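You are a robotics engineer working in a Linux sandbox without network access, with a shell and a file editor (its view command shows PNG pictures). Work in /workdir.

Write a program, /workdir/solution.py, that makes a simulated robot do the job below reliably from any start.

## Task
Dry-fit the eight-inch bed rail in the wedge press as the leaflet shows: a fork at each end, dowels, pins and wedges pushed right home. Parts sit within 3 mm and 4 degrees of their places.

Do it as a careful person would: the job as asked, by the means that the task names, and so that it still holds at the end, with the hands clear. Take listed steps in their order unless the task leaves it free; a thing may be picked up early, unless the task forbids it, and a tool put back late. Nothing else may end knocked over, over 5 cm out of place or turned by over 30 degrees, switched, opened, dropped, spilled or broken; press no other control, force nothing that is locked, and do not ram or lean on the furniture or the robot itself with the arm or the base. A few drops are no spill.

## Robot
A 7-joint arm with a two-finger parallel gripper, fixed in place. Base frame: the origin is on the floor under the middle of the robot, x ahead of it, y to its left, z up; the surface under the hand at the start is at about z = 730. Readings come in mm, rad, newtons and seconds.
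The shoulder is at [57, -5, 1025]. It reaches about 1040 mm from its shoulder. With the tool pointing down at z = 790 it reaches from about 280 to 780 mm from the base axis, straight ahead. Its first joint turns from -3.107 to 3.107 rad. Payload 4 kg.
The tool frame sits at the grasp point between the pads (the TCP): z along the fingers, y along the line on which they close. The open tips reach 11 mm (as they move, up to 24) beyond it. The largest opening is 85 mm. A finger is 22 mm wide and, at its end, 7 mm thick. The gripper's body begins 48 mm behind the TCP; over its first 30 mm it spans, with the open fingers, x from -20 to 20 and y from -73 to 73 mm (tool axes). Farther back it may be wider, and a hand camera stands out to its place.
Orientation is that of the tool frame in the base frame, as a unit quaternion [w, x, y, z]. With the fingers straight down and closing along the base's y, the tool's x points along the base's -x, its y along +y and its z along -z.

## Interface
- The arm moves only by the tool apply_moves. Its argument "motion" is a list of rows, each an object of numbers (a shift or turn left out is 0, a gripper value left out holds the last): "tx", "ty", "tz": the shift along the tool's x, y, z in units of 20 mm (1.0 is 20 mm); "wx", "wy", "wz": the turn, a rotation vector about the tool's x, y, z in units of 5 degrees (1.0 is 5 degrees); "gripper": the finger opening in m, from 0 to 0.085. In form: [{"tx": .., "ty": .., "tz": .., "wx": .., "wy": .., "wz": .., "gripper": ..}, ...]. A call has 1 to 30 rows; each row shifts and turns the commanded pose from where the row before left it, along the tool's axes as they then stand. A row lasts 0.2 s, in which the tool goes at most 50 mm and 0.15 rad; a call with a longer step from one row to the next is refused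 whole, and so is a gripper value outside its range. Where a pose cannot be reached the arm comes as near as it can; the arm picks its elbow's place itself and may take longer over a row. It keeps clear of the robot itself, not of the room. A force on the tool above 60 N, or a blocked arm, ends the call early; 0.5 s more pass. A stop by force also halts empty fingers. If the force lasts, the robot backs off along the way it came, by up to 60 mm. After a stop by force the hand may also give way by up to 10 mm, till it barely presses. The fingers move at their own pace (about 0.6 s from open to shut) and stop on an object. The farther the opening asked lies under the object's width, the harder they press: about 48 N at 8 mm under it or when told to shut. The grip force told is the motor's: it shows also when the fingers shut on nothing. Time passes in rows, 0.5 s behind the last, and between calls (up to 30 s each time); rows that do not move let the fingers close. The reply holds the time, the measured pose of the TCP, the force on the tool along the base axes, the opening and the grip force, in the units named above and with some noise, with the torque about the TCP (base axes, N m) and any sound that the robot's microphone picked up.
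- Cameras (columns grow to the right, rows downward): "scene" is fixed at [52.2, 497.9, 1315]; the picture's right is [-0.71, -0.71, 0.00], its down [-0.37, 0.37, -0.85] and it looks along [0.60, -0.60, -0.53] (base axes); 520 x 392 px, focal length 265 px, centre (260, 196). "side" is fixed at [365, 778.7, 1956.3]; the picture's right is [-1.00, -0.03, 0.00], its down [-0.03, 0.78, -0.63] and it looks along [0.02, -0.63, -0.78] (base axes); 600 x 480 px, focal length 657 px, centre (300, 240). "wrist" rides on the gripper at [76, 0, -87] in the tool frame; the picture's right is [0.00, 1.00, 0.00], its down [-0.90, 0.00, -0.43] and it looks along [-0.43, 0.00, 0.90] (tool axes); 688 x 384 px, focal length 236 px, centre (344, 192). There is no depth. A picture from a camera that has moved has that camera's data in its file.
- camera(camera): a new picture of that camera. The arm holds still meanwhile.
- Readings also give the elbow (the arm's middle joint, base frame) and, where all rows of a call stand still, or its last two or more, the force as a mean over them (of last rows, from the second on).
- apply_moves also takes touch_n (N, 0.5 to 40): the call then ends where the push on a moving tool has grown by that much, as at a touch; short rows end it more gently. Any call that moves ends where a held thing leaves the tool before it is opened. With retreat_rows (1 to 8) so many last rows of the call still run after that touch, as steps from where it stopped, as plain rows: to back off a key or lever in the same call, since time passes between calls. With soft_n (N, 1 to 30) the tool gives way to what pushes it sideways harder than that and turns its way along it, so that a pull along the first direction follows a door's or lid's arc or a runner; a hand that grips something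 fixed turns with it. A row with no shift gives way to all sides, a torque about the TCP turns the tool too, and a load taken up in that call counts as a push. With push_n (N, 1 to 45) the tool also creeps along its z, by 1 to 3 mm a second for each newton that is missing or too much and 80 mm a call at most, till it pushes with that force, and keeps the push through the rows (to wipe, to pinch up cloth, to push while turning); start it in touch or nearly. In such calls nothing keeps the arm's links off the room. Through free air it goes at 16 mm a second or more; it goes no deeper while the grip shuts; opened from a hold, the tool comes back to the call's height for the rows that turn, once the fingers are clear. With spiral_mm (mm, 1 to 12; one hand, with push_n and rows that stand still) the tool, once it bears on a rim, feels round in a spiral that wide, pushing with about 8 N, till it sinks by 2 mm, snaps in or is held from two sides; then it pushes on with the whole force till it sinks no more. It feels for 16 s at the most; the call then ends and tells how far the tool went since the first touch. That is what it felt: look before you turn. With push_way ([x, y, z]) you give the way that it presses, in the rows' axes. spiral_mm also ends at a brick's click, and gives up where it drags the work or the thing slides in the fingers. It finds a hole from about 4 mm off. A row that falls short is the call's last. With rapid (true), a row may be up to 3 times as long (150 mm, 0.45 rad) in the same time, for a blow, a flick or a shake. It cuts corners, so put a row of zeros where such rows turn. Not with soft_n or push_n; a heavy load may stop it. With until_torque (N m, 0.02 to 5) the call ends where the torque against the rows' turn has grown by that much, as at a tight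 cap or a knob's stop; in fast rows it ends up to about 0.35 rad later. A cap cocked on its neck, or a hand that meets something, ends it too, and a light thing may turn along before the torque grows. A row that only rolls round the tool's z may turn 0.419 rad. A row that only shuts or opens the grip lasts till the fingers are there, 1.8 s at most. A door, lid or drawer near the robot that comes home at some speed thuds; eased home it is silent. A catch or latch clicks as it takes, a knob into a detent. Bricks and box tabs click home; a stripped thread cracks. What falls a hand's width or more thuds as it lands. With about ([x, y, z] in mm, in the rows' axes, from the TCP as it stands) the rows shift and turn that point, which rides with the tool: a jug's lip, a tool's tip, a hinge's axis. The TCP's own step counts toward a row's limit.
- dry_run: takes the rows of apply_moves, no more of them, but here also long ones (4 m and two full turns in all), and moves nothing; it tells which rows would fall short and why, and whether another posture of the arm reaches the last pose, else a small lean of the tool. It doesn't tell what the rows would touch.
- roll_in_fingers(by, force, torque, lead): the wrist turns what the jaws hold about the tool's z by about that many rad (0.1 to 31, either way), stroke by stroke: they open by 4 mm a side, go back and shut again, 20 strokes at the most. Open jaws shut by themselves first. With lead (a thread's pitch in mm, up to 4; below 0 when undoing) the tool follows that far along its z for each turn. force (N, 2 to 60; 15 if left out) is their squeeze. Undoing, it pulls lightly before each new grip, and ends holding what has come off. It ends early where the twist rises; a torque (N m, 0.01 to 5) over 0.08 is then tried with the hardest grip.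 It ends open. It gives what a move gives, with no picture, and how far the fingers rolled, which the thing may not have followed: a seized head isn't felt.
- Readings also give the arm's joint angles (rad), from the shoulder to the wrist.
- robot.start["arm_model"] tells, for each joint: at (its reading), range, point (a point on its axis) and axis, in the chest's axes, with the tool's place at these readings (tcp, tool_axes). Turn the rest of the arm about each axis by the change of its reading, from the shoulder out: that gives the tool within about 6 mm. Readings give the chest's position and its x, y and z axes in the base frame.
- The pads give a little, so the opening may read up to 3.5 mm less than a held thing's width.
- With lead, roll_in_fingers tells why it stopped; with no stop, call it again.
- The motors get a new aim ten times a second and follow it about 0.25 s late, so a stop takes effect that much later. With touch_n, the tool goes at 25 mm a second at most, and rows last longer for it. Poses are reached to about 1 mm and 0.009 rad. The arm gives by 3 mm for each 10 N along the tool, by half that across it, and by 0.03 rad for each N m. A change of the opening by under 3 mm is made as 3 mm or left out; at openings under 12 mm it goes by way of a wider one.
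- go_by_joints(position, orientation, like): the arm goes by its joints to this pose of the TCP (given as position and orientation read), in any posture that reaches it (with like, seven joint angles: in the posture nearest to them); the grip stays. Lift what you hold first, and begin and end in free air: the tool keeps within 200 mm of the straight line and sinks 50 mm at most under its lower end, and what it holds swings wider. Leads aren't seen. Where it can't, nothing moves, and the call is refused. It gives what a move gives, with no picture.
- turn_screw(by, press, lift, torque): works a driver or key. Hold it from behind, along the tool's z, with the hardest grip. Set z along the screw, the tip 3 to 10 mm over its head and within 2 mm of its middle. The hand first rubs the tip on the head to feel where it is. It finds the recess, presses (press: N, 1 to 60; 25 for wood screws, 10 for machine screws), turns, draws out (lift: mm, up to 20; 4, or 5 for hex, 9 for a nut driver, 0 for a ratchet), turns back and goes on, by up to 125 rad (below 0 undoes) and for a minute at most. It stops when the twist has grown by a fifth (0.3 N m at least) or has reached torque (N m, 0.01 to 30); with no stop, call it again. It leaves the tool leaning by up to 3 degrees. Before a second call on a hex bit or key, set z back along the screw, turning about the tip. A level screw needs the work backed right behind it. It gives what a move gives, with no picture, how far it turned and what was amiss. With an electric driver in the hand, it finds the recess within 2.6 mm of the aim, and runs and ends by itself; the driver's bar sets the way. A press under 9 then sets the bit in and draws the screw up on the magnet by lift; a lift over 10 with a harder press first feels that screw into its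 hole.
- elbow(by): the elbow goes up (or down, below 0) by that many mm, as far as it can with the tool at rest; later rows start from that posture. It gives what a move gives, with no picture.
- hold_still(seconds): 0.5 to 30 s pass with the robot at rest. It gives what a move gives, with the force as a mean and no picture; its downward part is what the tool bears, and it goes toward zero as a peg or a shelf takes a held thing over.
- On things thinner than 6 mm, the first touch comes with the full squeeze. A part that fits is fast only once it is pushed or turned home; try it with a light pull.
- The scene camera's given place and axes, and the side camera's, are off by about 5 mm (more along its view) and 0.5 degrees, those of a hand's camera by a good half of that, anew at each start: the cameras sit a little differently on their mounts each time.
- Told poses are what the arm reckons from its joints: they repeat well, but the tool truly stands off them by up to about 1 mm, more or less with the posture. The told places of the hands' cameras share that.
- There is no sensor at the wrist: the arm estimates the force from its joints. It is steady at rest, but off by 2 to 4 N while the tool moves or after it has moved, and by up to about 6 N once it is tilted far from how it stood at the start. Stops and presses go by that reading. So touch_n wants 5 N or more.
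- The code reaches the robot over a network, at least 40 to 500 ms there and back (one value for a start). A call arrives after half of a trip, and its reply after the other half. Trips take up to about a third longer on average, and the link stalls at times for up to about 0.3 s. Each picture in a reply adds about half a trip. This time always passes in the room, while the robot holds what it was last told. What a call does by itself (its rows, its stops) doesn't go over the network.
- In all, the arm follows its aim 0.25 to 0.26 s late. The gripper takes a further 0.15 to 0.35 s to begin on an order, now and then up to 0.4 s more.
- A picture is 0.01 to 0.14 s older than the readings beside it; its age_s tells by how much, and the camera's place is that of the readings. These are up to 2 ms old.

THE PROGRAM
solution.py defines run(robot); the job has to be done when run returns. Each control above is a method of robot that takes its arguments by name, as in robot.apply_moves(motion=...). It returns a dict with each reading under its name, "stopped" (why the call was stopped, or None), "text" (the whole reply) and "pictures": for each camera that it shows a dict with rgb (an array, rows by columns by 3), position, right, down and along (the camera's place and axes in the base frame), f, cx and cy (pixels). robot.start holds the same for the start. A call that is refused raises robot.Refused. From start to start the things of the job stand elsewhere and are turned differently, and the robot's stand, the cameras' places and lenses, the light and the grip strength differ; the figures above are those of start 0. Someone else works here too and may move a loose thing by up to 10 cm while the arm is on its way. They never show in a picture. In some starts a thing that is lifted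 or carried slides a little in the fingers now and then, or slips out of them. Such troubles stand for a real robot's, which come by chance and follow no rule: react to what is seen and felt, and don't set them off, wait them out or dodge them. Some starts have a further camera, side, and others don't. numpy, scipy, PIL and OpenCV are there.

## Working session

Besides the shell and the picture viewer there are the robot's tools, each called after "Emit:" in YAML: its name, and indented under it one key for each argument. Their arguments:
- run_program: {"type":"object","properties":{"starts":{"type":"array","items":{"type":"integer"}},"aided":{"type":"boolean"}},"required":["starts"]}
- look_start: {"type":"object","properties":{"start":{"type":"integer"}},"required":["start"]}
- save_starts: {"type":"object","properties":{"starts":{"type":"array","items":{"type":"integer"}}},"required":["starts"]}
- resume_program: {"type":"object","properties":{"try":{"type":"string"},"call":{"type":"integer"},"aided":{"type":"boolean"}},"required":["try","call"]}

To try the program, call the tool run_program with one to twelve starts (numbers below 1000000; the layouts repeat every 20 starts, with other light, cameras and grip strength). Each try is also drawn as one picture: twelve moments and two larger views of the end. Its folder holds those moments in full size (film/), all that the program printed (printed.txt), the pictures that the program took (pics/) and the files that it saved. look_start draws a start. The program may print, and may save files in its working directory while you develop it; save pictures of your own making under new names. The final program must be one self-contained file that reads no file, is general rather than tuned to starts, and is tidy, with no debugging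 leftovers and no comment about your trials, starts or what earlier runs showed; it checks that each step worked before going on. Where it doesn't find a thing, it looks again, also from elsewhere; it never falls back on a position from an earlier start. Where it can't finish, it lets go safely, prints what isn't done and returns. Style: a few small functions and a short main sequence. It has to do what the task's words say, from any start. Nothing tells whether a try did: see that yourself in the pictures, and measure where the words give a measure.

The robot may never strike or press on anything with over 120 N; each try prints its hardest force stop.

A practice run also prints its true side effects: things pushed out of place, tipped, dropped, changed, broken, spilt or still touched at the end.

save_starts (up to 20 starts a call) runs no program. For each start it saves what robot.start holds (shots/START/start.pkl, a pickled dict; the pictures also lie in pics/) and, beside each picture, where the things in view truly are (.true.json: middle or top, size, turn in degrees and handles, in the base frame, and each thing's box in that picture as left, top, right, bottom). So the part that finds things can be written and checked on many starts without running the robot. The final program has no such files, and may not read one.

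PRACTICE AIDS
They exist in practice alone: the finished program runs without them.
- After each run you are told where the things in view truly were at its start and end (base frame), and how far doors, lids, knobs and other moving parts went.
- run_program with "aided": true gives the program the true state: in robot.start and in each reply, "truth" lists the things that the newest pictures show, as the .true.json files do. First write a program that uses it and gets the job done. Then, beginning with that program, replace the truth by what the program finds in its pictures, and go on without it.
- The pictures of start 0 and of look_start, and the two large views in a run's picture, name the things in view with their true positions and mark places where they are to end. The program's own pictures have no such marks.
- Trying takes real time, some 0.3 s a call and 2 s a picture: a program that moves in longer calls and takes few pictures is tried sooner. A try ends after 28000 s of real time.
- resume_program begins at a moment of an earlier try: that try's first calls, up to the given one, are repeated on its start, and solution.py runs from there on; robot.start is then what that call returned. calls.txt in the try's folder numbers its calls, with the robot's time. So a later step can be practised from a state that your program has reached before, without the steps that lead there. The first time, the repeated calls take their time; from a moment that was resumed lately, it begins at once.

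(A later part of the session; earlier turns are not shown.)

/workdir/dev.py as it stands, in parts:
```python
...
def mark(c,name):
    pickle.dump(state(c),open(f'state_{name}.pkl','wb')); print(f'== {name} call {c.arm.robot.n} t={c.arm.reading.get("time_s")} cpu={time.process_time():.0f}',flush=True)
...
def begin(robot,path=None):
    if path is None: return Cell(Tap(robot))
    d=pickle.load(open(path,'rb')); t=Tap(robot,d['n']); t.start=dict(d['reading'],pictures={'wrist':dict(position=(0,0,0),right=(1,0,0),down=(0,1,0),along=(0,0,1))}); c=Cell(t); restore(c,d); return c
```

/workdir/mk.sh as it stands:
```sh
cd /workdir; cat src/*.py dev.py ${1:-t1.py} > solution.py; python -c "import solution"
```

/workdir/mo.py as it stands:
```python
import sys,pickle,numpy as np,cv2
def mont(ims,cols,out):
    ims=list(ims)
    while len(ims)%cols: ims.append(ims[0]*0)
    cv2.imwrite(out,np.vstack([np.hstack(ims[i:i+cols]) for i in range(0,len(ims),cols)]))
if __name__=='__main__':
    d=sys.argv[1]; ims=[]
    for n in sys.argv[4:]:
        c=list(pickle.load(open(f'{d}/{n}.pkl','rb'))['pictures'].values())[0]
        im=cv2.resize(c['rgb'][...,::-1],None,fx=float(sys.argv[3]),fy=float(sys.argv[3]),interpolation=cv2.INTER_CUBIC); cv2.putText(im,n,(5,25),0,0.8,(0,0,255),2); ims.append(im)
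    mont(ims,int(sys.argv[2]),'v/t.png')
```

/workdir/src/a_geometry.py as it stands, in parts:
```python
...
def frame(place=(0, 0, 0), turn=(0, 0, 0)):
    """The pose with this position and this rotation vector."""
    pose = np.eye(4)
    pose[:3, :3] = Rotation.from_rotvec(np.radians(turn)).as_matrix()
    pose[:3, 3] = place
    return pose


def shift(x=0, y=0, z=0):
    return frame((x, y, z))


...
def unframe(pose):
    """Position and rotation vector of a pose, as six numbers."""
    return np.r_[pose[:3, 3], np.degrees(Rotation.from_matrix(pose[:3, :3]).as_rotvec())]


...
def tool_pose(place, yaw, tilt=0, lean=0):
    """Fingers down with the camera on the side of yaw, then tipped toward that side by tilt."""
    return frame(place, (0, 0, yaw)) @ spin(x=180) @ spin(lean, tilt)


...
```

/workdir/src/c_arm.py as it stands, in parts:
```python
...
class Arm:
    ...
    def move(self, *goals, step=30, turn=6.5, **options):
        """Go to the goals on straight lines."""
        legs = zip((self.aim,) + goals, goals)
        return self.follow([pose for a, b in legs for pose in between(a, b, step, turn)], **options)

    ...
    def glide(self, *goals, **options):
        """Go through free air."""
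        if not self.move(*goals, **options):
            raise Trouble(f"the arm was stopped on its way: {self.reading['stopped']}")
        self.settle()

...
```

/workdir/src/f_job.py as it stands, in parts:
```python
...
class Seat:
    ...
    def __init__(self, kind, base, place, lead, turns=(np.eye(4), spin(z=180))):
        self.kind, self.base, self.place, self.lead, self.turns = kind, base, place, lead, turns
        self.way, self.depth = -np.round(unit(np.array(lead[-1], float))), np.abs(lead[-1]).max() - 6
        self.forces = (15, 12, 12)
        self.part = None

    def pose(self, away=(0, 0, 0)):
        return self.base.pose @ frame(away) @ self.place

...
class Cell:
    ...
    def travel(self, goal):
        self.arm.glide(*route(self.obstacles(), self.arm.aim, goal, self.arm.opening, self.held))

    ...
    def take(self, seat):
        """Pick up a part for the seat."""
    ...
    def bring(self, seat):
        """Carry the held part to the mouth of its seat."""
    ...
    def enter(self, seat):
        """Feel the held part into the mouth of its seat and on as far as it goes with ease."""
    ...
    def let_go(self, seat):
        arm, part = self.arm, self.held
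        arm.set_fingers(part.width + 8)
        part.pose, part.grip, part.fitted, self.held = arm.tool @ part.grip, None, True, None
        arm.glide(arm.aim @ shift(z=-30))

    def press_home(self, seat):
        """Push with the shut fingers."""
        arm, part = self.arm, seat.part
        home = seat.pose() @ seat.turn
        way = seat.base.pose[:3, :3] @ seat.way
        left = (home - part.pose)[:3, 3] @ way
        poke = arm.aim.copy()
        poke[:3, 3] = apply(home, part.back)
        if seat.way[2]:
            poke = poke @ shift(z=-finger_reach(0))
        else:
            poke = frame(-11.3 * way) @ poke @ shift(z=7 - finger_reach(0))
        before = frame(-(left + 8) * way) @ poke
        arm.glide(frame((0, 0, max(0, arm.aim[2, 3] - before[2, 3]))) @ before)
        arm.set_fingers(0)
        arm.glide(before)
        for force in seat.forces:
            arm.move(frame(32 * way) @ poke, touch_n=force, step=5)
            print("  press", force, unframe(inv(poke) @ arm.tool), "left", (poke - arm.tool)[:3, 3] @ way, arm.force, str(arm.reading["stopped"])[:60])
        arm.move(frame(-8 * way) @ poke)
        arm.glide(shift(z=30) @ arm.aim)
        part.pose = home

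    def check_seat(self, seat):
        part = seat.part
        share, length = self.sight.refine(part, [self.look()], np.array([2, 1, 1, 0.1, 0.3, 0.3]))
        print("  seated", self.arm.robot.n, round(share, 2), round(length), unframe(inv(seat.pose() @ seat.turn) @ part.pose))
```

```bash
cd /workdir; grep -E "^(==|  hold|  mouth|  in|  press|  seated|  shut)" runs/015_start0/printed.txt | cut -c1-130; grep -A22 "== 0 call" runs/015_start0/printed.txt | cut -c1-130
```

```text
== 0 call 22 t=41.9 cpu=29
  hold 1.168060303609996 [-0.01 -0.07  0.06]
  shut 19.8 47.7 [-0.7  1.6  0.5]
  mouth [ 1.06 -0.21  0.29 -0.12 -0.4   0.  ]
== 0m call 41 t=102.4 cpu=30
  in [0 0] [-0.78  0.03  0.71  0.18  0.19  0.08] [-1.   1.7  4. ] None
  seated 46 0.98 885 [ 0.16 -0.58  0.49 -0.17  0.02  0.01]
== 1 call 46 t=109.4 cpu=30
  hold 22.463666453776504 [-60.09 -20.09  -0.03]
  shut 9.5 48.0 [ 0.   0.1 -1.4]
  mouth [ 1.05 -0.75 -0.09 -0.07  0.16  0.11]
== 1m call 64 t=143.0 cpu=33
  in [0 0] [-0.23 -0.09  6.98 -0.06  0.02  0.23] [-0.9  2.1 -0.4] stopped in row 2: the force on
  press 15 [-2.81 -1.66 -7.52  0.01  0.03  0.18] left 8.031472413997138 [-0.3  1.5  1.2] stopped in row 5: the force on the tool c
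  press 12 [-2.68 -1.36 -7.46  0.01  0.03  0.18] left 7.930391389249479 [-0.3  0.3  0.8] stopped in row 3: the force on the tool c
  press 12 [-2.83 -1.26 -7.3   0.01  0.03  0.18] left 7.829734745378462 [1.3 0.1 2.2] stopped in row 3: the force on the tool chan
  seated 77 0.41 74 [ 0.07 -0.13 -0.07  0.    0.    0.  ]
== 2 call 77 t=159.0 cpu=33
  hold 23.338299908646736 [-90.1  -20.06  -0.07]
  shut 9.1 47.8 [-0.7 -0.7 -1.3]
  mouth [-0.59  0.31 -0.24 -0.14 -0.1  -0.37]
== 2m call 96 t=195.7 cpu=35
  in [0 0] [-0.09 -0.07  6.99 -0.01 -0.   -0.37] [-0.6  0.4  0.1] stopped in row 2: the force on
  press 15 [-2.71  0.25 -8.77 -0.26  0.04 -0.01] left 9.16583722085178 [-1.6  1.2  1.5] stopped in row 5: the force on the tool ch
  press 12 [-2.7   0.36 -8.46 -0.26  0.04 -0.01] left 8.866397221261185 [-0.5  3.5  2.1] stopped in row 3: the force on the tool c
  press 12 [-3.01 -0.24 -8.13 -0.26  0.04 -0.01] left 8.664284505342712 [-0.9  1.9  1.1] stopped in row 3: the force on the tool c
  seated 109 0.48 72 [-0.05 -0.39 -0.03 -0.   -0.    0.  ]
== 3 call 109 t=211.8 cpu=35
  hold 6.578226603929927 [-30.09  -0.09   0.01]
  shut 9.5 47.9 [0.  1.9 0.1]
  mouth [-0.24 -0.49  0.12  0.21  0.12 -0.35]
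== 3m call 128 t=244.8 cpu=36
  in [0 0] [ 0.98  1.28 11.18  0.24 -0.09 -0.14] [-1.5 -0.5 -5.5] stopped in row 2: the force on
  press 15 [ 0.13 -1.25 -7.46 -0.13  0.05  0.09] left 7.4563153797127 [ 0.7  1.5 -2.4] stopped in row 6: the force on the tool cha
  press 12 [ 0.43 -0.25 -7.55  0.28 -0.04  0.25] left 7.552484661172612 [-1.1 -0.3  0.3] stopped in row 3: the force on the tool c
  press 12 [ 0.43 -0.55 -7.55  0.12 -0.03  0.25] left 7.553750776418291 [0.8 2.2 0. ] stopped in row 3: the force on the tool chan
  seated 141 0.45 59 [-2.03 -0.27  0.28  0.   -0.02 -0.  ]
== 4 call 141 t=260.9 cpu=36
  hold 6.530283993236091 [-60.09  -0.09  -0.03]
  shut 9.5 47.8 [0.2 1.6 0. ]
  mouth [-0.24 -0.12 -0.6  -0.24  0.   -0.01]
== 4m call 160 t=295.2 cpu=38
  in [0 0] [ 0.    1.37 12.08  0.08  0.05  0.18] [-0.7  0.7 -4.3] stopped in row 2: the force on
  press 15 [-0.47  1.44 -8.19 -0.3  -0.63 -0.1 ] left 8.196447019873146 [-0.4 -0.2  1.3] stopped in row 6: the force on the tool c
  press 12 [-0.17  1.14 -8.1  -0.3  -0.31 -0.02] left 8.094812919022084 [1.5 1.3 0.3] stopped in row 3: the force on the tool chan
  press 12 [-0.97  1.45 -7.59 -0.3  -0.15 -0.02] left 7.597084999376079 [-0.2  1.1 -0.3] stopped in row 3: the force on the tool c
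  seated 173 0.73 59 [-2.52 -0.12  0.3   0.   -0.02 -0.  ]
== 5 call 173 t=311.3 cpu=38
  hold 6.237677943277339 [-60.09  -0.09  -0.03]
  shut 9.5 47.9 [ 0.9  1.5 -0.2]
  mouth [ 0.01  0.36  0.32  0.05 -0.06 -0.09]
== 5m call 192 t=345.1 cpu=39
  in [0 0] [-0.02  0.96  5.88  0.08 -0.03 -0.15] [-0.8 -0.2 -2. ] stopped in row 2: the force on
  press 15 [ 0.52 -0.84 -6.44  0.38  0.02  0.09] left 6.437311526819097 [0.  1.4 1. ] stopped in row 5: the force on the tool chan
  press 12 [ 0.72 -0.74 -6.44  0.22 -0.3   0.09] left 6.437160046736904 [-1.9  1.1 -1.2] stopped in row 3: the force on the tool c
  press 12 [ 0.62 -0.64 -6.34  0.54 -0.14  0.09] left 6.336604014849944 [0.6 0.5 0.7] stopped in row 3: the force on the tool chan
  seated 205 0.69 59 [-1.64  0.15  0.09 -0.   -0.01 -0.  ]
== 6 call 205 t=361.2 cpu=39
  hold 6.2234038653901 [-60.09  -0.09  -0.03]
  shut 9.5 47.9 [ 1.3  0.6 -0.5]
  mouth [-0.11 -0.24  0.79 -0.03  0.39  0.01]
== 6m call 224 t=393.2 cpu=40
  in [0 0] [ 0.14  1.2  11.57  0.24 -0.17  0.01] [ 0.4  2.3 -4.7] stopped in row 2: the force on
  press 15 [-0.07 -0.69 -7.41  0.17 -0.05 -0.11] left 7.406626586061344 [-0.2  1.4  1.9] stopped in row 6: the force on the tool c
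  press 12 [ 0.03 -0.69 -7.41  0.17  0.11 -0.11] left 7.406762248563375 [-1.1  1.   2.4] stopped in row 3: the force on the tool c
  press 12 [ 0.22 -0.49 -7.51  0.17  0.11 -0.11] left 7.506197491111358 [0.8 1.2 0.1] stopped in row 3: the force on the tool chan
  seated 237 0.59 59 [-2.7  -0.17  0.26  0.   -0.02 -0.  ]
== 7 call 237 t=409.3 cpu=41
== 0 call 22 t=41.9 cpu=29
  hold 1.168060303609996 [-0.01 -0.07  0.06]
        miss [ 0.93 -0.48 -0.16 -0.15  0.06  0.01]
        reg [-0.22 -0.33 -0.01  0.   -0.   -0.  ]
   sees wide board 0.94 837 [-0.12  0.03 -0.05  0.   -0.   -0.02]
        miss [ 0.63 -0.31 -0.51 -0.09  0.2  -0.05]
        reg [-0.17 -0.16 -0.15  0.    0.   -0.  ]
   sees wide board 0.94 857 [-0.06 -0.08 -0.11  0.    0.    0.02]
  shut 19.8 47.7 [-0.7  1.6  0.5]
        reg [-0.39 -0.45 -0.13  0.01  0.   -0.01]
   grip 31 0.89 885 [0.4  0.06] free 0.96 [-0.14  0.4  -0.34 -0.    0.12  0.05] 19.8 [-0.7  1.6  0.5]
        miss [ 0.02 -0.47 -0.43  0.17 -0.28 -0.03]
        miss [-0.26 -0.56  0.32  0.23 -0.29 -0.02]
        reg [-0.2  -0.05 -0.13  0.   -0.    0.  ]
   grip 34 0.99 846 [-0.05 -0.  ] free 0.95 [-0.02 -0.08 -0.32  0.    0.    0.  ] 19.8 [-1.   1.3 -5.5]
        miss [-0.05  0.38  0.59  0.    0.21 -0.06]
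        reg [ 0.13  0.23 -0.04 -0.    0.   -0.  ]
   grip 37 0.86 867 [-0.02 -0.04] free 0.83 [-0.16 -0.04 -0.36  0.    0.11 -0.02] 19.8 [ 0.  -0.1 -5.5]
        miss [-0.09  0.15 -0.31  0.24 -0.22 -0.04]
        reg [ 0.05  0.28 -0.08 -0.    0.   -0.  ]
   grip 39 0.88 885 [0.   0.01] free 0.89 [-0.36 -0.03 -0.42  0.    0.23  0.03] 19.8 [-1.2  1.9 -4.9]
        miss [-0.15 -0.   -0.2   0.21 -0.19 -0.08]
        reg [ 0.22  0.37 -0.17 -0.    0.   -0.  ]
```

```bash
cd /workdir; python - <<'E'
p='/workdir/src/f_job.py'; s=open(p).read()
s=s.replace("self.forces = (15, 12, 12)","self.forces = (40, 40)")
open(p,'w').write(s)
E
cat > t1.py <<'E'
def run(robot):
    c=begin(robot,'/workdir/runs/015_start0/state_7.pkl'); a=c.arm; a.aim=a.tool
    for s in c.seats[1:7]:
        d=s.part; d.pose=s.pose((0,0,8))@s.turn
        x=s.place[0,3]
        t=s.pose((0,0,0))@tool_pose((0,0,44+60),180 if x>0 else 0,-20 if abs(x)>100 else 0)
        c.travel(t); c.press_home(s); c.check_seat(s)
    mark(c,7)
    for i,s in list(enumerate(c.seats))[7:8]:
        c.take(s); c.bring(s); mark(c,f'{i}m'); c.enter(s); mark(c,f'{i}e')
E
sh mk.sh
```

```text
(no output)
```

Emit:
resume_program:
  try: "015_start0"
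  call: 237

```text
start 0: the program ran to its end; ended at 551 s after 79 calls; force stops 1, the hardest at 60 N; side effects: rp narrow is still touched; picture: runs/016_start0/film.png
truly, at the start (base frame, mm): wide cherry board middle [445.0, 296.0, 805.0], turned 0.0 degrees; narrow cherry board middle [445.0, 224.0, 773.0], turned 0.0 degrees; shouldered batten middle [268.0, -85.0, 741.0], turned -90.0 degrees; walnut fork middle [396.0, -468.0, 782.0], turned 128.0 degrees; steel pin middle [445.0, -344.0, 755.0], turned -90.0 degrees; red wedge middle [371.0, -20.0, 740.0], turned 98.0 degrees; walnut fork middle [484.0, -497.0, 782.0], turned -67.0 degrees; steel pin middle [445.0, -397.0, 755.0], turned -90.0 degrees; red wedge middle [361.0, -191.0, 740.0], turned -109.0 degrees; fluted dowel middle [298.0, -346.0, 756.0], turned -90.0 degrees; fluted dowel middle [298.0, -390.0, 756.0], turned -90.0 degrees; fluted dowel middle [298.0, -434.0, 756.0], turned -90.0 degrees; fluted dowel middle [342.0, -346.0, 756.0], turned -90.0 degrees; fluted dowel middle [342.0, -390.0, 756.0], turned -90.0 degrees; fluted dowel middle [342.0, -434.0, 756.0], turned -90.0 degrees
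truly, at the end (base frame, mm): wide cherry board middle [467.0, -65.0, 815.0], turned -90.0 degrees; narrow cherry board middle [467.0, -64.0, 916.0], turned -90.0 degrees; shouldered batten middle [268.0, -85.0, 741.0], turned -90.0 degrees; walnut fork middle [396.0, -468.0, 782.0], turned 128.0 degrees; steel pin middle [445.0, -344.0, 755.0], turned -90.0 degrees; red wedge middle [371.0, -20.0, 740.0], turned 98.0 degrees; walnut fork middle [484.0, -497.0, 782.0], turned -67.0 degrees; steel pin middle [445.0, -397.0, 755.0], turned -90.0 degrees; red wedge middle [361.0, -191.0, 740.0], turned -109.0 degrees; fluted dowel middle [467.0, 55.0, 881.0], turned -118.0 degrees; fluted dowel middle [467.0, 7.0, 881.0], turned -145.0 degrees; fluted dowel middle [467.0, -41.0, 881.0], turned -122.0 degrees; fluted dowel middle [467.0, -185.0, 882.0], turned 74.0 degrees; fluted dowel middle [467.0, -137.0, 881.0], turned 54.0 degrees; fluted dowel middle [467.0, -89.0, 881.0], turned -123.0 degrees
12608616 [-0.2  1.4 -0.7] stopped in row 6: the force on the tool changed by as much a
        miss [ 1.42 -8.65 -0.57  2.55  0.34  0.1 ]
        reg [ 0.13  0.14 -0.07 -0.    0.   -0.  ]
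  seated 286 0.59 56 [ 0.16 -0.02 -0.08 -0.    0.    0.  ]
        miss [ 0.15  0.02 -0.1   0.01  0.02 -0.09]
        miss [ 0.09 -0.09  0.13  0.01  0.01 -0.06]
        miss [ 0.14  0.03  0.59  0.    0.01 -0.04]
  press 40 [-1.4   4.83 -0.33 -1.21 -0.55  0.02] left 0.33122470361512063 [-0.8  0.6  4.3] stopped in row 9: the force on the tool changed by as much a
  press 40 [-2.31 10.74  2.24 -2.42 -1.12  0.02] left -2.242893425386132 [0.3 0.  0.1] stopped in row 7: the force on the tool changed by as much a
        miss [-1.58  8.62 -0.99 -2.51 -1.05 -0.16]
        reg [ 0.27 -0.16 -0.11  0.    0.   -0.  ]
  seated 296 0.3 59 [ 0.2  -0.04  0.   -0.    0.    0.  ]
== 7 call 296 t=515.6 cpu=2
  hold 1.1241787050715857 [-0.04 -0.07  0.06]
        miss [ 0.74 -0.02  0.77  0.04 -0.26  0.16]
        reg [-0.22 -0.45 -0.13  0.   -0.    0.  ]
   sees narrow board 0.98 649 [ 0.19  0.23 -0.06 -0.    0.    0.03]
        miss [ 0.7  -0.25 -0.1   0.08 -0.27  0.21]
        reg [ 0.   -0.53 -0.06  0.   -0.    0.  ]
   sees narrow board 0.96 660 [-0.    0.11 -0.14  0.    0.    0.  ]
  shut 19.8 47.8 [0.3 0.2 0.7]
        reg [-0.01 -0.79 -0.2   0.01  0.    0.  ]
   grip 304 0.82 646 [0.5  0.05] free 0.98 [ 0.    0.47 -1.11 -0.    0.08  0.06] 19.8 [0.3 0.2 0.7]
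        miss [ 0.12 -0.83 -0.06  0.05 -0.28  0.12]
        miss [-0.19  0.12  0.26  0.15 -0.07  0.31]
        reg [-0.41 -0.5  -0.23  0.   -0.    0.  ]
   grip 307 0.79 608 [0.01 0.07] free 0.94 [ 0.   -0.03 -1.22  0.   -0.03  0.03] 19.8 [ 0.6  0.9 -3.1]
        miss [-0.79 -0.53  0.03  0.25  0.12 -0.23]
        reg [-0.14 -0.47  0.09  0.   -0.   -0.  ]
   grip 310 0.94 608 [-0.21 -0.05] free 0.96 [ 0.   -0.31 -1.43  0.   -0.3  -0.  ] 19.8 [ 1.9  2.  -2.4]
        miss [ 0.26 -0.25 -0.06  0.26  0.13 -0.15]
        reg [ 0.01  0.14 -0.05  0.   -0.   -0.  ]
   grip 312 0.77 646 [ 0.   -0.05] free 0.91 [ 0.   -0.08 -1.6   0.   -0.3   0.01] 19.8 [ 0.2  1.8 -3.3]
        miss [ 0.11  0.1   0.06  0.22  0.13 -0.1 ]
        reg [ 0.07  0.27 -0.02 -0.    0.    0.  ]
   grip 314 0.66 646 [-0.01 -0.05] free 0.92 [-0.   -0.07 -1.54  0.   -0.07  0.05] 19.8 [ 0.4 -0.1 -3.1]
  mouth [-0.02  0.12  0.2   0.17  0.07  0.01]
== 7m call 314 t=547.5 cpu=3
  in [0 0] [-0.65  0.42 -0.67 -0.    0.11  0.15] [-0.8  0.9  2.7] None
== 7e call 316 t=551.0 cpu=3
```

```bash
cd /workdir; grep -E "^(==|  hold|  mouth|  in|  press|  seated|  shut)" runs/016_start0/printed.txt | cut -c1-170
```

```text
  press 40 [ 0.05 -3.69 -2.27  0.81 -0.41 -0.39] left 2.1046402916400933 [-0.2  0.9  3.8] stopped in row 9: the force on the tool changed by as much a
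  press 40 [ 0.03 -6.89 -1.74  1.66 -0.83 -0.71] left 1.6176936323986337 [1.1 1.4 3.8] stopped in row 6: the force on the tool changed by as much a
  seated 246 0.56 72 [ 1.05  0.08 -0.31 -0.    0.01 -0.  ]
  press 40 [ 0.23  5.71 -1.06 -1.11 -1.12  0.24] left 0.9130074322956337 [-1.3  2.6  2.6] stopped in row 10: the force on the tool changed by as much 
  press 40 [ 4.02 10.65  6.16 -1.95 -1.93  0.15] left -7.168106897951968 [ 2.1  0.7 -0.1] stopped in row 6: the force on the tool changed by as much a
  seated 256 0.51 75 [-0.48 -0.29  0.13 -0.   -0.    0.  ]
  press 40 [-0.5  -2.16 -0.93  0.58  0.01 -0.34] left 0.9293088249941741 [ 0.4  0.9 -0.2] stopped in row 7: the force on the tool passed its limit at 
  press 40 [-0.49 -6.06 -0.56  1.63 -0.07 -0.35] left 0.5464065208402518 [0.5 0.7 1.7] stopped in row 6: the force on the tool changed by as much a
  seated 266 0.59 57 [ 0.25 -0.19 -0.07  0.    0.   -0.  ]
  press 40 [-0.04  5.35 -0.64 -1.09 -0.66  0.02] left 0.6396702281362827 [0.4 1.7 1.5] stopped in row 10: the force on the tool changed by as much 
  press 40 [-1.44 10.36  1.83 -1.99 -1.39 -0.06] left -1.8375236862636115 [-0.3  1.   0. ] stopped in row 6: the force on the tool changed by as much a
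  seated 276 0.48 59 [-0.08  0.15 -0.02  0.   -0.   -0.  ]
  press 40 [ 1.09 -4.74 -0.64  1.35  0.26  0.02] left 0.6357106247875325 [-1.   0.7  1.8] stopped in row 9: the force on the tool changed by as much a
  press 40 [  2.1  -10.36   2.12   2.49   0.43   0.1 ] left -2.1396461512608616 [-0.2  1.4 -0.7] stopped in row 6: the force on the tool changed by as much a
  seated 286 0.59 56 [ 0.16 -0.02 -0.08 -0.    0.    0.  ]
  press 40 [-1.4   4.83 -0.33 -1.21 -0.55  0.02] left 0.33122470361512063 [-0.8  0.6  4.3] stopped in row 9: the force on the tool changed by as much a
  press 40 [-2.31 10.74  2.24 -2.42 -1.12  0.02] left -2.242893425386132 [0.3 0.  0.1] stopped in row 7: the force on the tool changed by as much a
  seated 296 0.3 59 [ 0.2  -0.04  0.   -0.    0.    0.  ]
== 7 call 296 t=515.6 cpu=2
  hold 1.1241787050715857 [-0.04 -0.07  0.06]
  shut 19.8 47.8 [0.3 0.2 0.7]
  mouth [-0.02  0.12  0.2   0.17  0.07  0.01]
== 7m call 314 t=547.5 cpu=3
  in [0 0] [-0.65  0.42 -0.67 -0.    0.11  0.15] [-0.8  0.9  2.7] None
== 7e call 316 t=551.0 cpu=3
```

View /workdir/runs/016_start0/film.png

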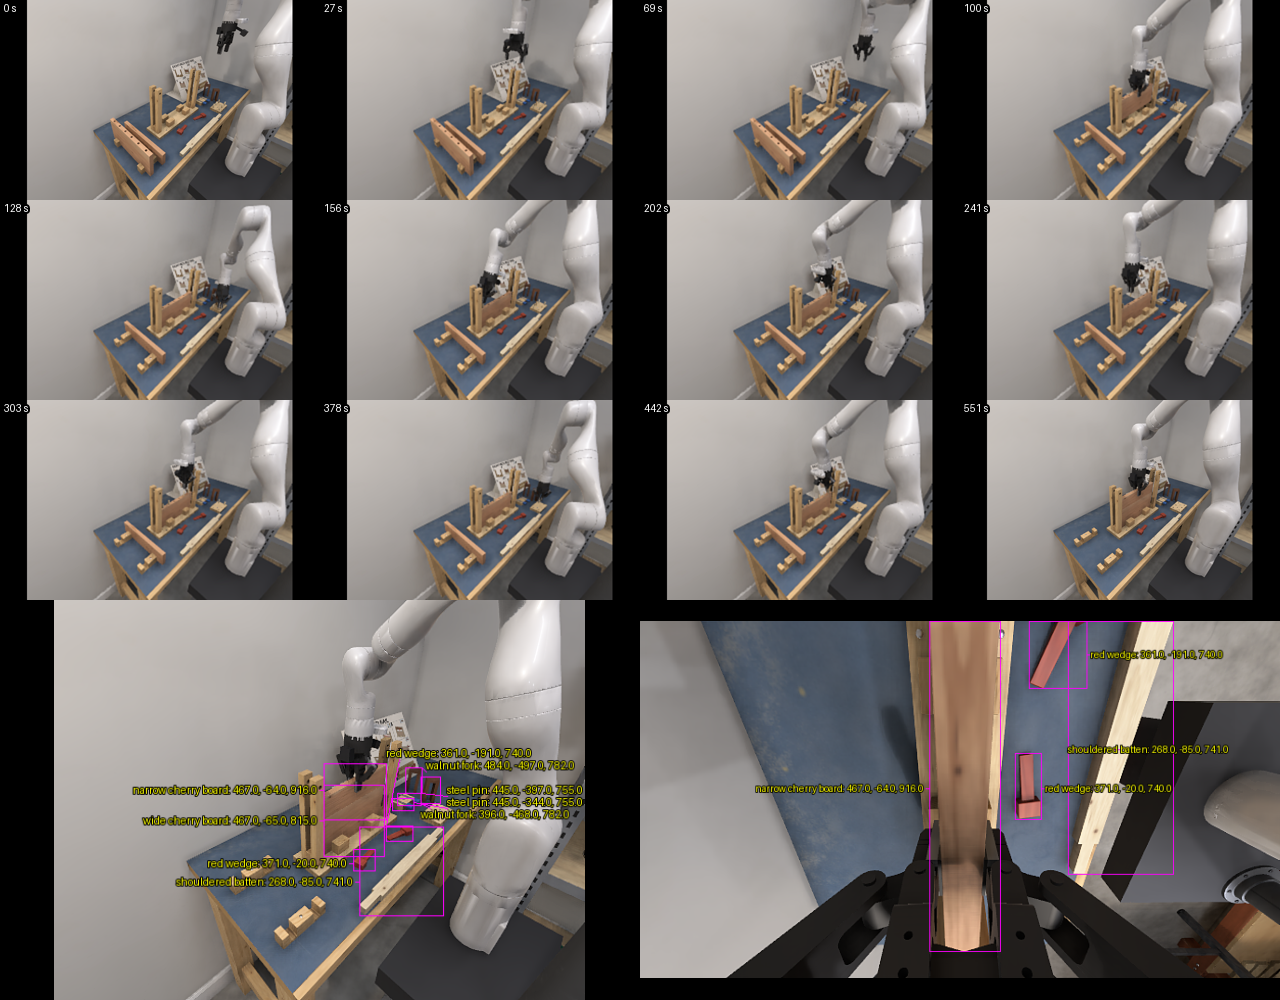

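```bash
cd /workdir; python - <<'E'
p='/workdir/src/f_job.py'; s=open(p).read()
a=s.index("        for force in seat.forces:"); b=s.index("        arm.glide(shift(z=30) @ arm.aim)")
s=s[:a]+'''        rest = arm.force
        for over in np.arange(-left + 2, 30, 3 if seat.way[2] else 2):
            ok = arm.move(frame(over * way) @ poke, step=5)
            force = (rest - arm.force) @ way
            print("  press", round(over, 1), "left", round((poke - arm.tool)[:3, 3] @ way, 1), "F", round(force, 1), unframe(inv(poke) @ arm.tool), arm.force)
            if force > 40 or not ok:
                break
        arm.move(frame(-8 * way) @ poke)
'''+s[b:]
open(p,'w').write(s)
E
cat > t1.py <<'E'
def run(robot):
    c=begin(robot,'/workdir/runs/016_start0/state_7e.pkl'); a=c.arm; a.aim=a.tool
    s=c.seats[7]; c.let_go(s); c.check_seat(s); mark(c,8)
    for i,s in list(enumerate(c.seats))[8:]:
        c.take(s); c.bring(s); mark(c,f'{i}m'); c.enter(s); mark(c,f'{i}e'); c.let_go(s)
        if s.kind in('pin','wedge'): c.press_home(s)
        c.check_seat(s); mark(c,i+1)
E
sh mk.sh
```

```text
(no output)
```

Emit:
resume_program:
  try: "016_start0"
  call: 316

```text
start 0: the program crashed; ended at 780 s after 150 calls; force stops 1, the hardest at 60 N; side effects: none; picture: runs/017_start0/film.png
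truly, at the start (base frame, mm): wide cherry board middle [445.0, 296.0, 805.0], turned 0.0 degrees; narrow cherry board middle [445.0, 224.0, 773.0], turned 0.0 degrees; shouldered batten middle [268.0, -85.0, 741.0], turned -90.0 degrees; walnut fork middle [396.0, -468.0, 782.0], turned 128.0 degrees; steel pin middle [445.0, -344.0, 755.0], turned -90.0 degrees; red wedge middle [371.0, -20.0, 740.0], turned 98.0 degrees; walnut fork middle [484.0, -497.0, 782.0], turned -67.0 degrees; steel pin middle [445.0, -397.0, 755.0], turned -90.0 degrees; red wedge middle [361.0, -191.0, 740.0], turned -109.0 degrees; fluted dowel middle [298.0, -346.0, 756.0], turned -90.0 degrees; fluted dowel middle [298.0, -390.0, 756.0], turned -90.0 degrees; fluted dowel middle [298.0, -434.0, 756.0], turned -90.0 degrees; fluted dowel middle [342.0, -346.0, 756.0], turned -90.0 degrees; fluted dowel middle [342.0, -390.0, 756.0], turned -90.0 degrees; fluted dowel middle [342.0, -434.0, 756.0], turned -90.0 degrees
truly, at the end (base frame, mm): wide cherry board middle [467.0, -65.0, 815.0], turned -90.0 degrees; narrow cherry board middle [467.0, -64.0, 916.0], turned -90.0 degrees; shouldered batten middle [466.0, -66.0, 976.0], turned -90.0 degrees; walnut fork middle [467.0, 64.0, 913.0], turned -91.0 degrees; steel pin middle [461.0, -238.0, 1003.0], turned -90.0 degrees; red wedge middle [371.0, -20.0, 740.0], turned 98.0 degrees; walnut fork middle [467.0, -194.0, 913.0], turned -90.0 degrees; steel pin middle [461.0, 108.0, 1003.0], turned -90.0 degrees; red wedge middle [361.0, -191.0, 740.0], turned -109.0 degrees; fluted dowel middle [467.0, 55.0, 881.0], turned -118.0 degrees; fluted dowel middle [467.0, -41.0, 881.0], turned -122.0 degrees; fluted dowel middle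 [467.0, -89.0, 881.0], turned -123.0 degrees; rail leaflet middle [641.0, -476.0, 863.0], turned -91.0 degrees
 [-0.41  1.04 -0.47 -0.21  0.04 -0.03]
        miss [-0.19  0.41  0.32  0.1   0.24  0.12]
        miss [ 0.5   0.41 -0.04  0.12  0.14  0.11]
  press 2.1 left 1.5 F 8.3 [-1.51 -0.32  0.16  0.22 -0.23  0.18] [-8.3  4.  -0.6]
  press 4.1 left 1.4 F 11.2 [-1.41 -0.32  0.15  0.22 -0.46  0.15] [-11.2   4.3   0.4]
  press 6.1 left 1.3 F 14.3 [-1.31 -0.2   0.08  0.09 -0.77 -0.13] [-14.3   5.3   1.9]
  press 8.1 left 1.2 F 19.5 [-1.21 -0.3   0.06 -0.02 -1.01 -0.04] [-19.5   6.3   2.7]
  press 10.1 left 1.2 F 21.9 [-1.21 -0.2   0.08  0.09 -1.14  0.06] [-21.9   6.8   3.1]
  press 12.1 left 1.1 F 26.4 [-1.11 -0.27 -0.04  0.09 -1.37  0.03] [-26.4   7.2   3.6]
  press 14.1 left 1.1 F 28.8 [-1.11 -0.17 -0.01  0.09 -1.61  0.11] [-28.8   7.6   4.5]
  press 16.1 left 1.0 F 29.0 [-1.02 -0.15 -0.11  0.2  -1.86  0.19] [-29.    6.2   5.2]
  press 18.1 left 0.6 F 30.2 [-0.62  0.22 -0.33  0.32 -2.44  0.23] [-30.2   6.3   5.9]
  press 20.1 left 0.6 F 30.1 [-0.62  0.24 -0.42  0.2  -2.55  0.22] [-30.1   5.4   5.8]
  press 22.1 left 0.5 F 30.2 [-0.52  0.27 -0.52  0.32 -3.15  0.37] [-30.2   4.4   6.4]
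  press 24.1 left 0.4 F 30.2 [-0.42  0.27 -0.52  0.43 -3.25  0.24] [-30.2   4.    5.9]
  press 26.1 left 0.4 F 29.3 [-0.42  0.3  -0.62  0.43 -3.49  0.32] [-29.3   3.2   6.4]
  press 28.1 left 0.4 F 30.1 [-0.42  0.3  -0.62  0.43 -3.96  0.38] [-30.1   2.4   8.6]
        miss [ 0.32 -0.24 -0.84 -0.12  0.17 -0.1 ]
        reg [ 0.32 -0.5  -0.21 -0.01  0.01  0.01]
  seated 465 0.92 180 [ 0.54  0.09 -0.53  0.    0.03 -0.14]
== 13 call 465 t=778.0 cpu=5
  hold 15.958741256762707 [-108.93   -0.03   -0.09]
Traceback (most recent call last):
  File "solution.py", line 934, in run
    c.take(s); c.bring(s); mark(c,f'{i}m'); c.enter(s); mark(c,f'{i}e'); c.let_go(s)
    ~~~~~~^^^
  File "solution.py", line 799, in take
    self.travel(part.pose @ hold @ shift(z=-90))
    ~~~~~~~~~~~^^^^^^^^^^^^^^^^^^^^^^^^^^^^^^^^^
  File "solution.py", line 740, in travel
    self.arm.glide(*route(self.obstacles(), self.arm.aim, goal, self.arm.opening, self.held))
                    ~~~~~^^^^^^^^^^^^^^^^^^^^^^^^^^^^^^^^^^^^^^^^^^^^^^^^^^^^^^^^^^^^^^^^^^^
  File "solution.py", line 647, in route
    raise Trouble("there is no clear way for the arm")
<run_path>.Trouble: there is no clear way for the arm
```

```bash
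cd /workdir; grep -E "^(==|  hold|  mouth|  in|  press|  seated|  shut|   grip|   sees)" runs/017_start0/printed.txt | cut -c1-135 | head -90
```

```text
  seated 319 0.94 656 [-0.59 -0.69 -1.77 -0.16  0.16  0.06]
== 8 call 319 t=553.7 cpu=1
  hold 0.880864104264499 [-51.63  -0.09  -0.02]
   sees fork 0.7 395 [ 0.98  0.4  -0.02 -0.    0.   -0.68]
   sees fork 0.66 533 [ 0.17 -0.1  -0.06 -0.    0.    0.05]
  shut 46.0 47.4 [ 1.   0.  -0.4]
   grip 327 0.46 790 [-0.16 -0.  ] free 0.62 [ 0.31 -0.17 -1.16 -0.    0.58  0.  ] 46.0 [ 1.   0.  -0.4]
   grip 330 0.52 754 [-0.02 -0.  ] free 0.63 [ 0.33 -0.02 -1.1  -0.    0.37  0.01] 46.0 [-0.2  0.2 -1.6]
   grip 333 0.6 751 [-0.02 -0.  ] free 0.72 [ 0.41 -0.09 -1.19 -0.    0.62  0.01] 46.0 [-0.4  0.9 -1.5]
   grip 335 0.6 723 [0. 0.] free 0.68 [ 0.38 -0.09 -1.14  0.    0.63  0.01] 46.0 [ 0.3  1.8 -0.5]
   grip 337 0.57 705 [-0.01 -0.  ] free 0.67 [ 0.26 -0.09 -1.08 -0.    0.7   0.01] 46.0 [ 0.9  1.8 -1.2]
  mouth [-0.5   0.3   0.56  0.08  0.3  -0.19]
== 8m call 337 t=586.5 cpu=2
  in [0 0] [-0.34  0.08 -0.84  0.09 -0.11 -0.14] [0.2 1.  2.9] None
== 8e call 339 t=592.6 cpu=2
  seated 342 0.85 176 [ 0.33 -0.07 -1.73 -0.09  0.05 -0.16]
== 9 call 342 t=595.2 cpu=2
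  hold 0.858222261741197 [-67.17  -0.08  -0.04]
   sees fork 0.77 402 [-0.59 -0.35 -0.01  0.   -0.    0.2 ]
   sees fork 0.63 536 [-0.26 -0.09 -0.01  0.   -0.    0.08]
  shut 46.0 47.6 [-0.3  1.1 -0.8]
   grip 351 0.52 785 [0.17 0.01] free 0.6 [-0.04  0.19 -0.73  0.   -0.82  0.01] 46.0 [-0.3  1.1 -0.8]
   grip 354 0.55 747 [ 0.01 -0.  ] free 0.59 [-0.18  0.   -0.59  0.   -0.17  0.01] 46.0 [-0.2  1.3 -1.3]
   grip 356 0.46 747 [ 0. -0.] free 0.49 [-0.61 -0.1  -1.08  0.   -0.55  0.  ] 46.0 [-0.4  0.7 -1.7]
   grip 358 0.47 714 [ 0.01 -0.  ] free 0.54 [-0.14  0.01 -0.85  0.   -0.88 -0.  ] 46.0 [-1.1  0.7 -1.5]
   grip 360 0.47 699 [-0.04 -0.  ] free 0.54 [-0.44 -0.19 -1.17  0.   -0.88  0.  ] 46.0 [-0.1  1.6 -0.2]
  mouth [ 0.12  0.52  0.15  0.05  0.05 -0.04]
== 9m call 360 t=627.0 cpu=3
  in [0 0] [-0.38 -0.58 -0.93 -0.23  0.05  0.03] [-0.3  1.5  3.3] None
== 9e call 362 t=633.2 cpu=3
  seated 365 0.82 206 [-0.41  3.07 -2.31  0.3  -0.25  0.11]
== 10 call 365 t=636.0 cpu=3
  hold 21.008617585695156 [-89.68 -20.06  -0.07]
   sees batten 1.0 591 [-0.78  0.19 -0.14  0.    0.   -0.02]
   sees batten 0.99 663 [-1.19 -0.26 -0.27  0.    0.01 -0.02]
  shut 31.9 47.8 [ 2.   0.5 -0.2]
   grip 373 1.0 672 [0.14 0.13] free 1.0 [-0.    0.15 -0.17 -0.   -0.14  0.12] 31.9 [ 2.   0.5 -0.2]
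   grip 376 0.95 660 [-0.06  0.01] free 0.95 [-0.   -0.06  0.11  0.   -0.02  0.02] 31.9 [ 0.7  0.  -3.1]
   grip 378 0.96 672 [-0.05  0.02] free 0.96 [-0.   -0.05 -0.03  0.   -0.1   0.03] 31.9 [ 0.4  0.8 -3.3]
   grip 380 0.96 672 [ 0.01 -0.  ] free 0.97 [ 0.    0.01 -0.14 -0.   -0.17  0.01] 31.9 [ 0.5  0.2 -3.1]
  mouth [-0.3   0.38  0.14 -0.19 -0.25  0.07]
== 10m call 380 t=659.3 cpu=3
  in [0 0] [ 1.39  0.58 -1.41 -0.23 -1.    0.16] [1.  2.9 3.3] None
== 10e call 382 t=664.2 cpu=3
  seated 385 0.98 689 [ 0.23 -0.19 -0.24  0.15  0.31  0.02]
== 11 call 385 t=667.4 cpu=3
  hold 16.603935274126936 [-0.32 -0.07  0.06]
   sees pin 0.61 225 [-0.1   0.12 -0.01 -0.   -0.   -0.56]
   sees pin 0.56 290 [-0.21 -0.05 -0.    0.    0.   -0.49]
  shut 21.7 47.6 [-1.2  0.2  0.3]
   grip 393 0.38 399 [ 0.12 -0.03] free 0.5 [ 1.1   0.04 -1.39 -0.    0.21 -0.05] 21.7 [-1.2  0.2  0.3]
   grip 396 0.53 607 [-0.55  0.04] free 0.59 [ 1.04 -0.54 -1.48  0.   -0.29  0.05] 21.7 [ 0.6  1.1 -1. ]
   grip 399 0.62 575 [0.05 0.04] free 0.68 [ 1.1   0.06 -1.23  0.    0.42  0.04] 21.7 [-0.1  0.5 -1. ]
   grip 401 0.67 575 [0.02 0.04] free 0.7 [ 0.79  0.03 -0.78 -0.    0.37  0.05] 21.7 [ 0.1 -0.1 -1.6]
  mouth [-0.11 -0.7   1.16  0.23 -0.2  -0.19]
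== 11m call 401 t=696.3 cpu=4
  in [0 0] [-0.    0.17 -0.37  0.36 -0.    0.02] [-8.1  0.5 -0.9] None
== 11e call 403 t=701.8 cpu=4
  press 1.9 left 1.3 F 8.5 [-1.33  0.12 -0.51 -0.13 -0.29 -0.05] [-7.6  0.7  3.2]
  press 3.9 left 1.2 F 12.4 [-1.23  0.12 -0.51 -0.13 -0.54 -0.14] [-11.5  -0.2   4.2]
  press 5.9 left 1.1 F 14.9 [-1.13  0.12 -0.51 -0.13 -0.76 -0.11] [-14.   -0.4   4.5]
  press 7.9 left 1.1 F 18.6 [-1.13  0.1  -0.6  -0.13 -0.99 -0.08] [-17.7  -2.1   5.2]
  press 9.9 left 1.0 F 22.8 [-1.03  0.1  -0.6  -0.24 -1.12 -0.18] [-21.9  -1.6   6.5]
  press 11.9 left 0.9 F 25.6 [-0.93  0.07 -0.7  -0.13 -1.35 -0.15] [-24.7  -1.9   7.2]
  press 13.9 left 0.9 F 29.2 [-0.93 -0.03 -0.68 -0.24 -1.57 -0.11] [-28.3  -3.7   8. ]
  press 15.9 left 0.8 F 28.4 [-0.83  0.04 -0.8  -0.24 -1.95 -0.3 ] [-27.5  -2.6  10.4]
  press 17.9 left 0.8 F 28.7 [-0.83  0.04 -0.8  -0.24 -2.27 -0.14] [-27.8  -3.5  10.2]
  press 19.9 left 0.6 F 28.6 [-0.63 -0.08 -0.87 -0.24 -2.74 -0.19] [-27.7  -3.    9.4]
  press 21.9 left 0.5 F 29.1 [-0.53 -0.08 -0.87 -0.25 -2.98 -0.27] [-28.2  -2.9   8.8]
  press 23.9 left 0.4 F 30.5 [-0.43 -0.11 -0.97 -0.25 -3.45 -0.33] [-29.6  -2.9   8.3]
  press 25.9 left 0.4 F 29.5 [-0.43 -0.13 -1.06 -0.25 -3.68 -0.3 ] [-28.6  -2.9   8. ]
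  press 27.9 left 0.3 F 29.6 [-0.33 -0.13 -1.06 -0.36 -4.13 -0.24] [-28.7  -3.6   7.4]
  press 29.9 left 0.2 F 29.5 [-0.23 -0.16 -1.16 -0.36 -4.49 -0.3 ] [-28.6  -2.1   7.2]
  seated 426 0.93 184 [ 0.47  0.5  -0.38  0.    0.04 -0.03]
== 12 call 426 t=725.2 cpu=4
  hold 16.775549319669356 [ 0.93 -0.07  0.06]
   sees pin 0.63 225 [-0.58  0.38  0.   -0.    0.   -1.94]
   sees pin 0.58 288 [-0.15 -0.62 -0.02  0.    0.    1.69]
  shut 21.7 47.9 [-0.3  0.5  0.8]
   grip 434 0.4 400 [-0.14  0.05] free 0.53 [ 1.5  -0.04 -2.06  0.   -0.38  0.03] 21.7 [-0.3  0.5  0.8]
   grip 437 0.5 606 [ 0.36 -0.02] free 0.59 [ 1.47  0.27 -2.35 -0.   -0.91 -0.02] 21.7 [ 0.5 -0.4 -1.1]
   grip 439 0.63 578 [-0.03 -0.04] free 0.69 [ 1.64  0.02 -1.56  0.    0.52 -0.06] 21.7 [-0.5  1.   0.2]
   grip 441 0.69 578 [-0.06 -0.02] free 0.69 [ 0.91 -0.06 -0.68 -0.    0.57 -0.04] 21.7 [-0.3  0.3 -0.8]
  mouth [ 0.67  0.52 -0.73  0.26  0.1  -0.38]
== 12m call 441 t=750.3 cpu=5
  in [0 0] [-0.98  0.01  0.02  0.19 -0.13  0.11] [-6.7  2.  -4.8] None
== 12e call 443 t=755.9 cpu=5
  press 2.1 left 1.5 F 8.3 [-1.51 -0.32  0.16  0.22 -0.23  0.18] [-8.3  4.  -0.6]
  press 4.1 left 1.4 F 11.2 [-1.41 -0.32  0.15  0.22 -0.46  0.15] [-11.2   4.3   0.4]
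  press 6.1 left 1.3 F 14.3 [-1.31 -0.2   0.08  0.09 -0.77 -0.13] [-14.3   5.3   1.9]
```

```bash
cd /workdir; grep -B1 -A14 '"steel pin"' shots/0/pics/*scene*.true.json | head -40 | tr -d '\n ' ; echo; python sh.py 017_start0 3 4 244,60,444,330 388 390 401 426
```

```text
{"time_s":0.0,"things":[{"name":"widecherryboard","centre":[445.0,296.0,805.0],"size":[300.0,20.0,133.0],"yaw":0.0,"tilt":0,"foot_top_z":[738.0,871.0],"box":[163,231,248,346]},{"name":"narrowcherryboard","centre":[445.0,224.0,773.0],"size":[300.0,20.0,70.0],"yaw":0.0,"tilt":0,"foot_top_z":[738.0,808.0],"box":[190,237,272,323]},{"name":"shoulderedbatten","centre":[268.0,-85.0,741.0],"size":[436.0,32.0,22.0],"yaw":-90.0,"tilt":0,"foot_top_z":[730.0,752.0],"box":[299,222,381,309]},{"name":"walnutfork","centre":[396.0,-468.0,782.0],"size":[30.0,46.0,104.0],"yaw":128.0,"tilt":0,"foot_top_z":[730.0,834.0],"box":[359,173,378,199]},{"name":"steelpin","centre":[445.0,-344.0,755.0],"size":[22.0,96.0,22.0],"yaw":-90.0,"tilt":5,"foot_top_z":[743.0,767.0],"box":[331,194,352,206]},{"name":"redwedge","centre":[371.0,-20.0,740.0],"size":[91.0,32.0,20.0],"yaw":98.0,"tilt":0,"foot_top_z":[730.0,750.0],"box":[293,244,314,265]},{"name":"walnutfork","centre":[484.0,-497.0,782.0],"size":[30.0,46.0,104.0],"yaw":-67.0,"tilt":0,"foot_top_z":[730.0,834.0],"box":[344,164,360,189]},{"name":"steelpin","centre":[445.0,-397.0,755.0],"size":[22.0,96.0,22.0],"yaw":-90.0,"tilt":5,"foot_top_z":[743.0,767.0],"box":[336,189,359,201]},{"name":"redwedge","centre":[361.0,-191.0,740.0],"size":[91.0,32.0,20.0],"yaw":-109.0,"tilt":0,"foot_top_z":[730.0,750.0],"box":[325,221,351,236]},{"name":"fluteddowel","centre":[298.0,-346.0,756.0],"size":[10.0,10.0,44.0],"yaw":-90.0,"tilt":0,"foot_top_z":[734.0,778.0]},{"name":"fluteddowel","centre":[298.0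,-390.0,756.0],"size":[10.0,10.0,44.0],"yaw":-90.0,"tilt":0,"foot_top_z":[734.0,778.0]},{"name":"fluteddowel","centre":[298.0,-434.0,756.0],"size":[10.0,10.0,44.0],"yaw":-90.0,"tilt":0,"foot_top_z":[734.0,778.0]},{"name":"fluteddowel","centre":[342.0,-346.0,756.0],"size":[10.0,10.0,44.0],"yaw":-90.0,"tilt":0,"foot_top_z":[734.0,778.0]},{"name":"fluteddowel","centre":[342.0,-390.0,756.0],"size":[10.0,10.0,44.0],"yaw":-90.0,"tilt":0,"foot_top_z":[734.0,778.0]},{"name":"fluteddowel","centre":[342.0,-434.0,756.0],"size":[10.0,10.0,44.0],"yaw":-90.0,"tilt":0,"foot_top_z":[734.0,778.0]}]}
```

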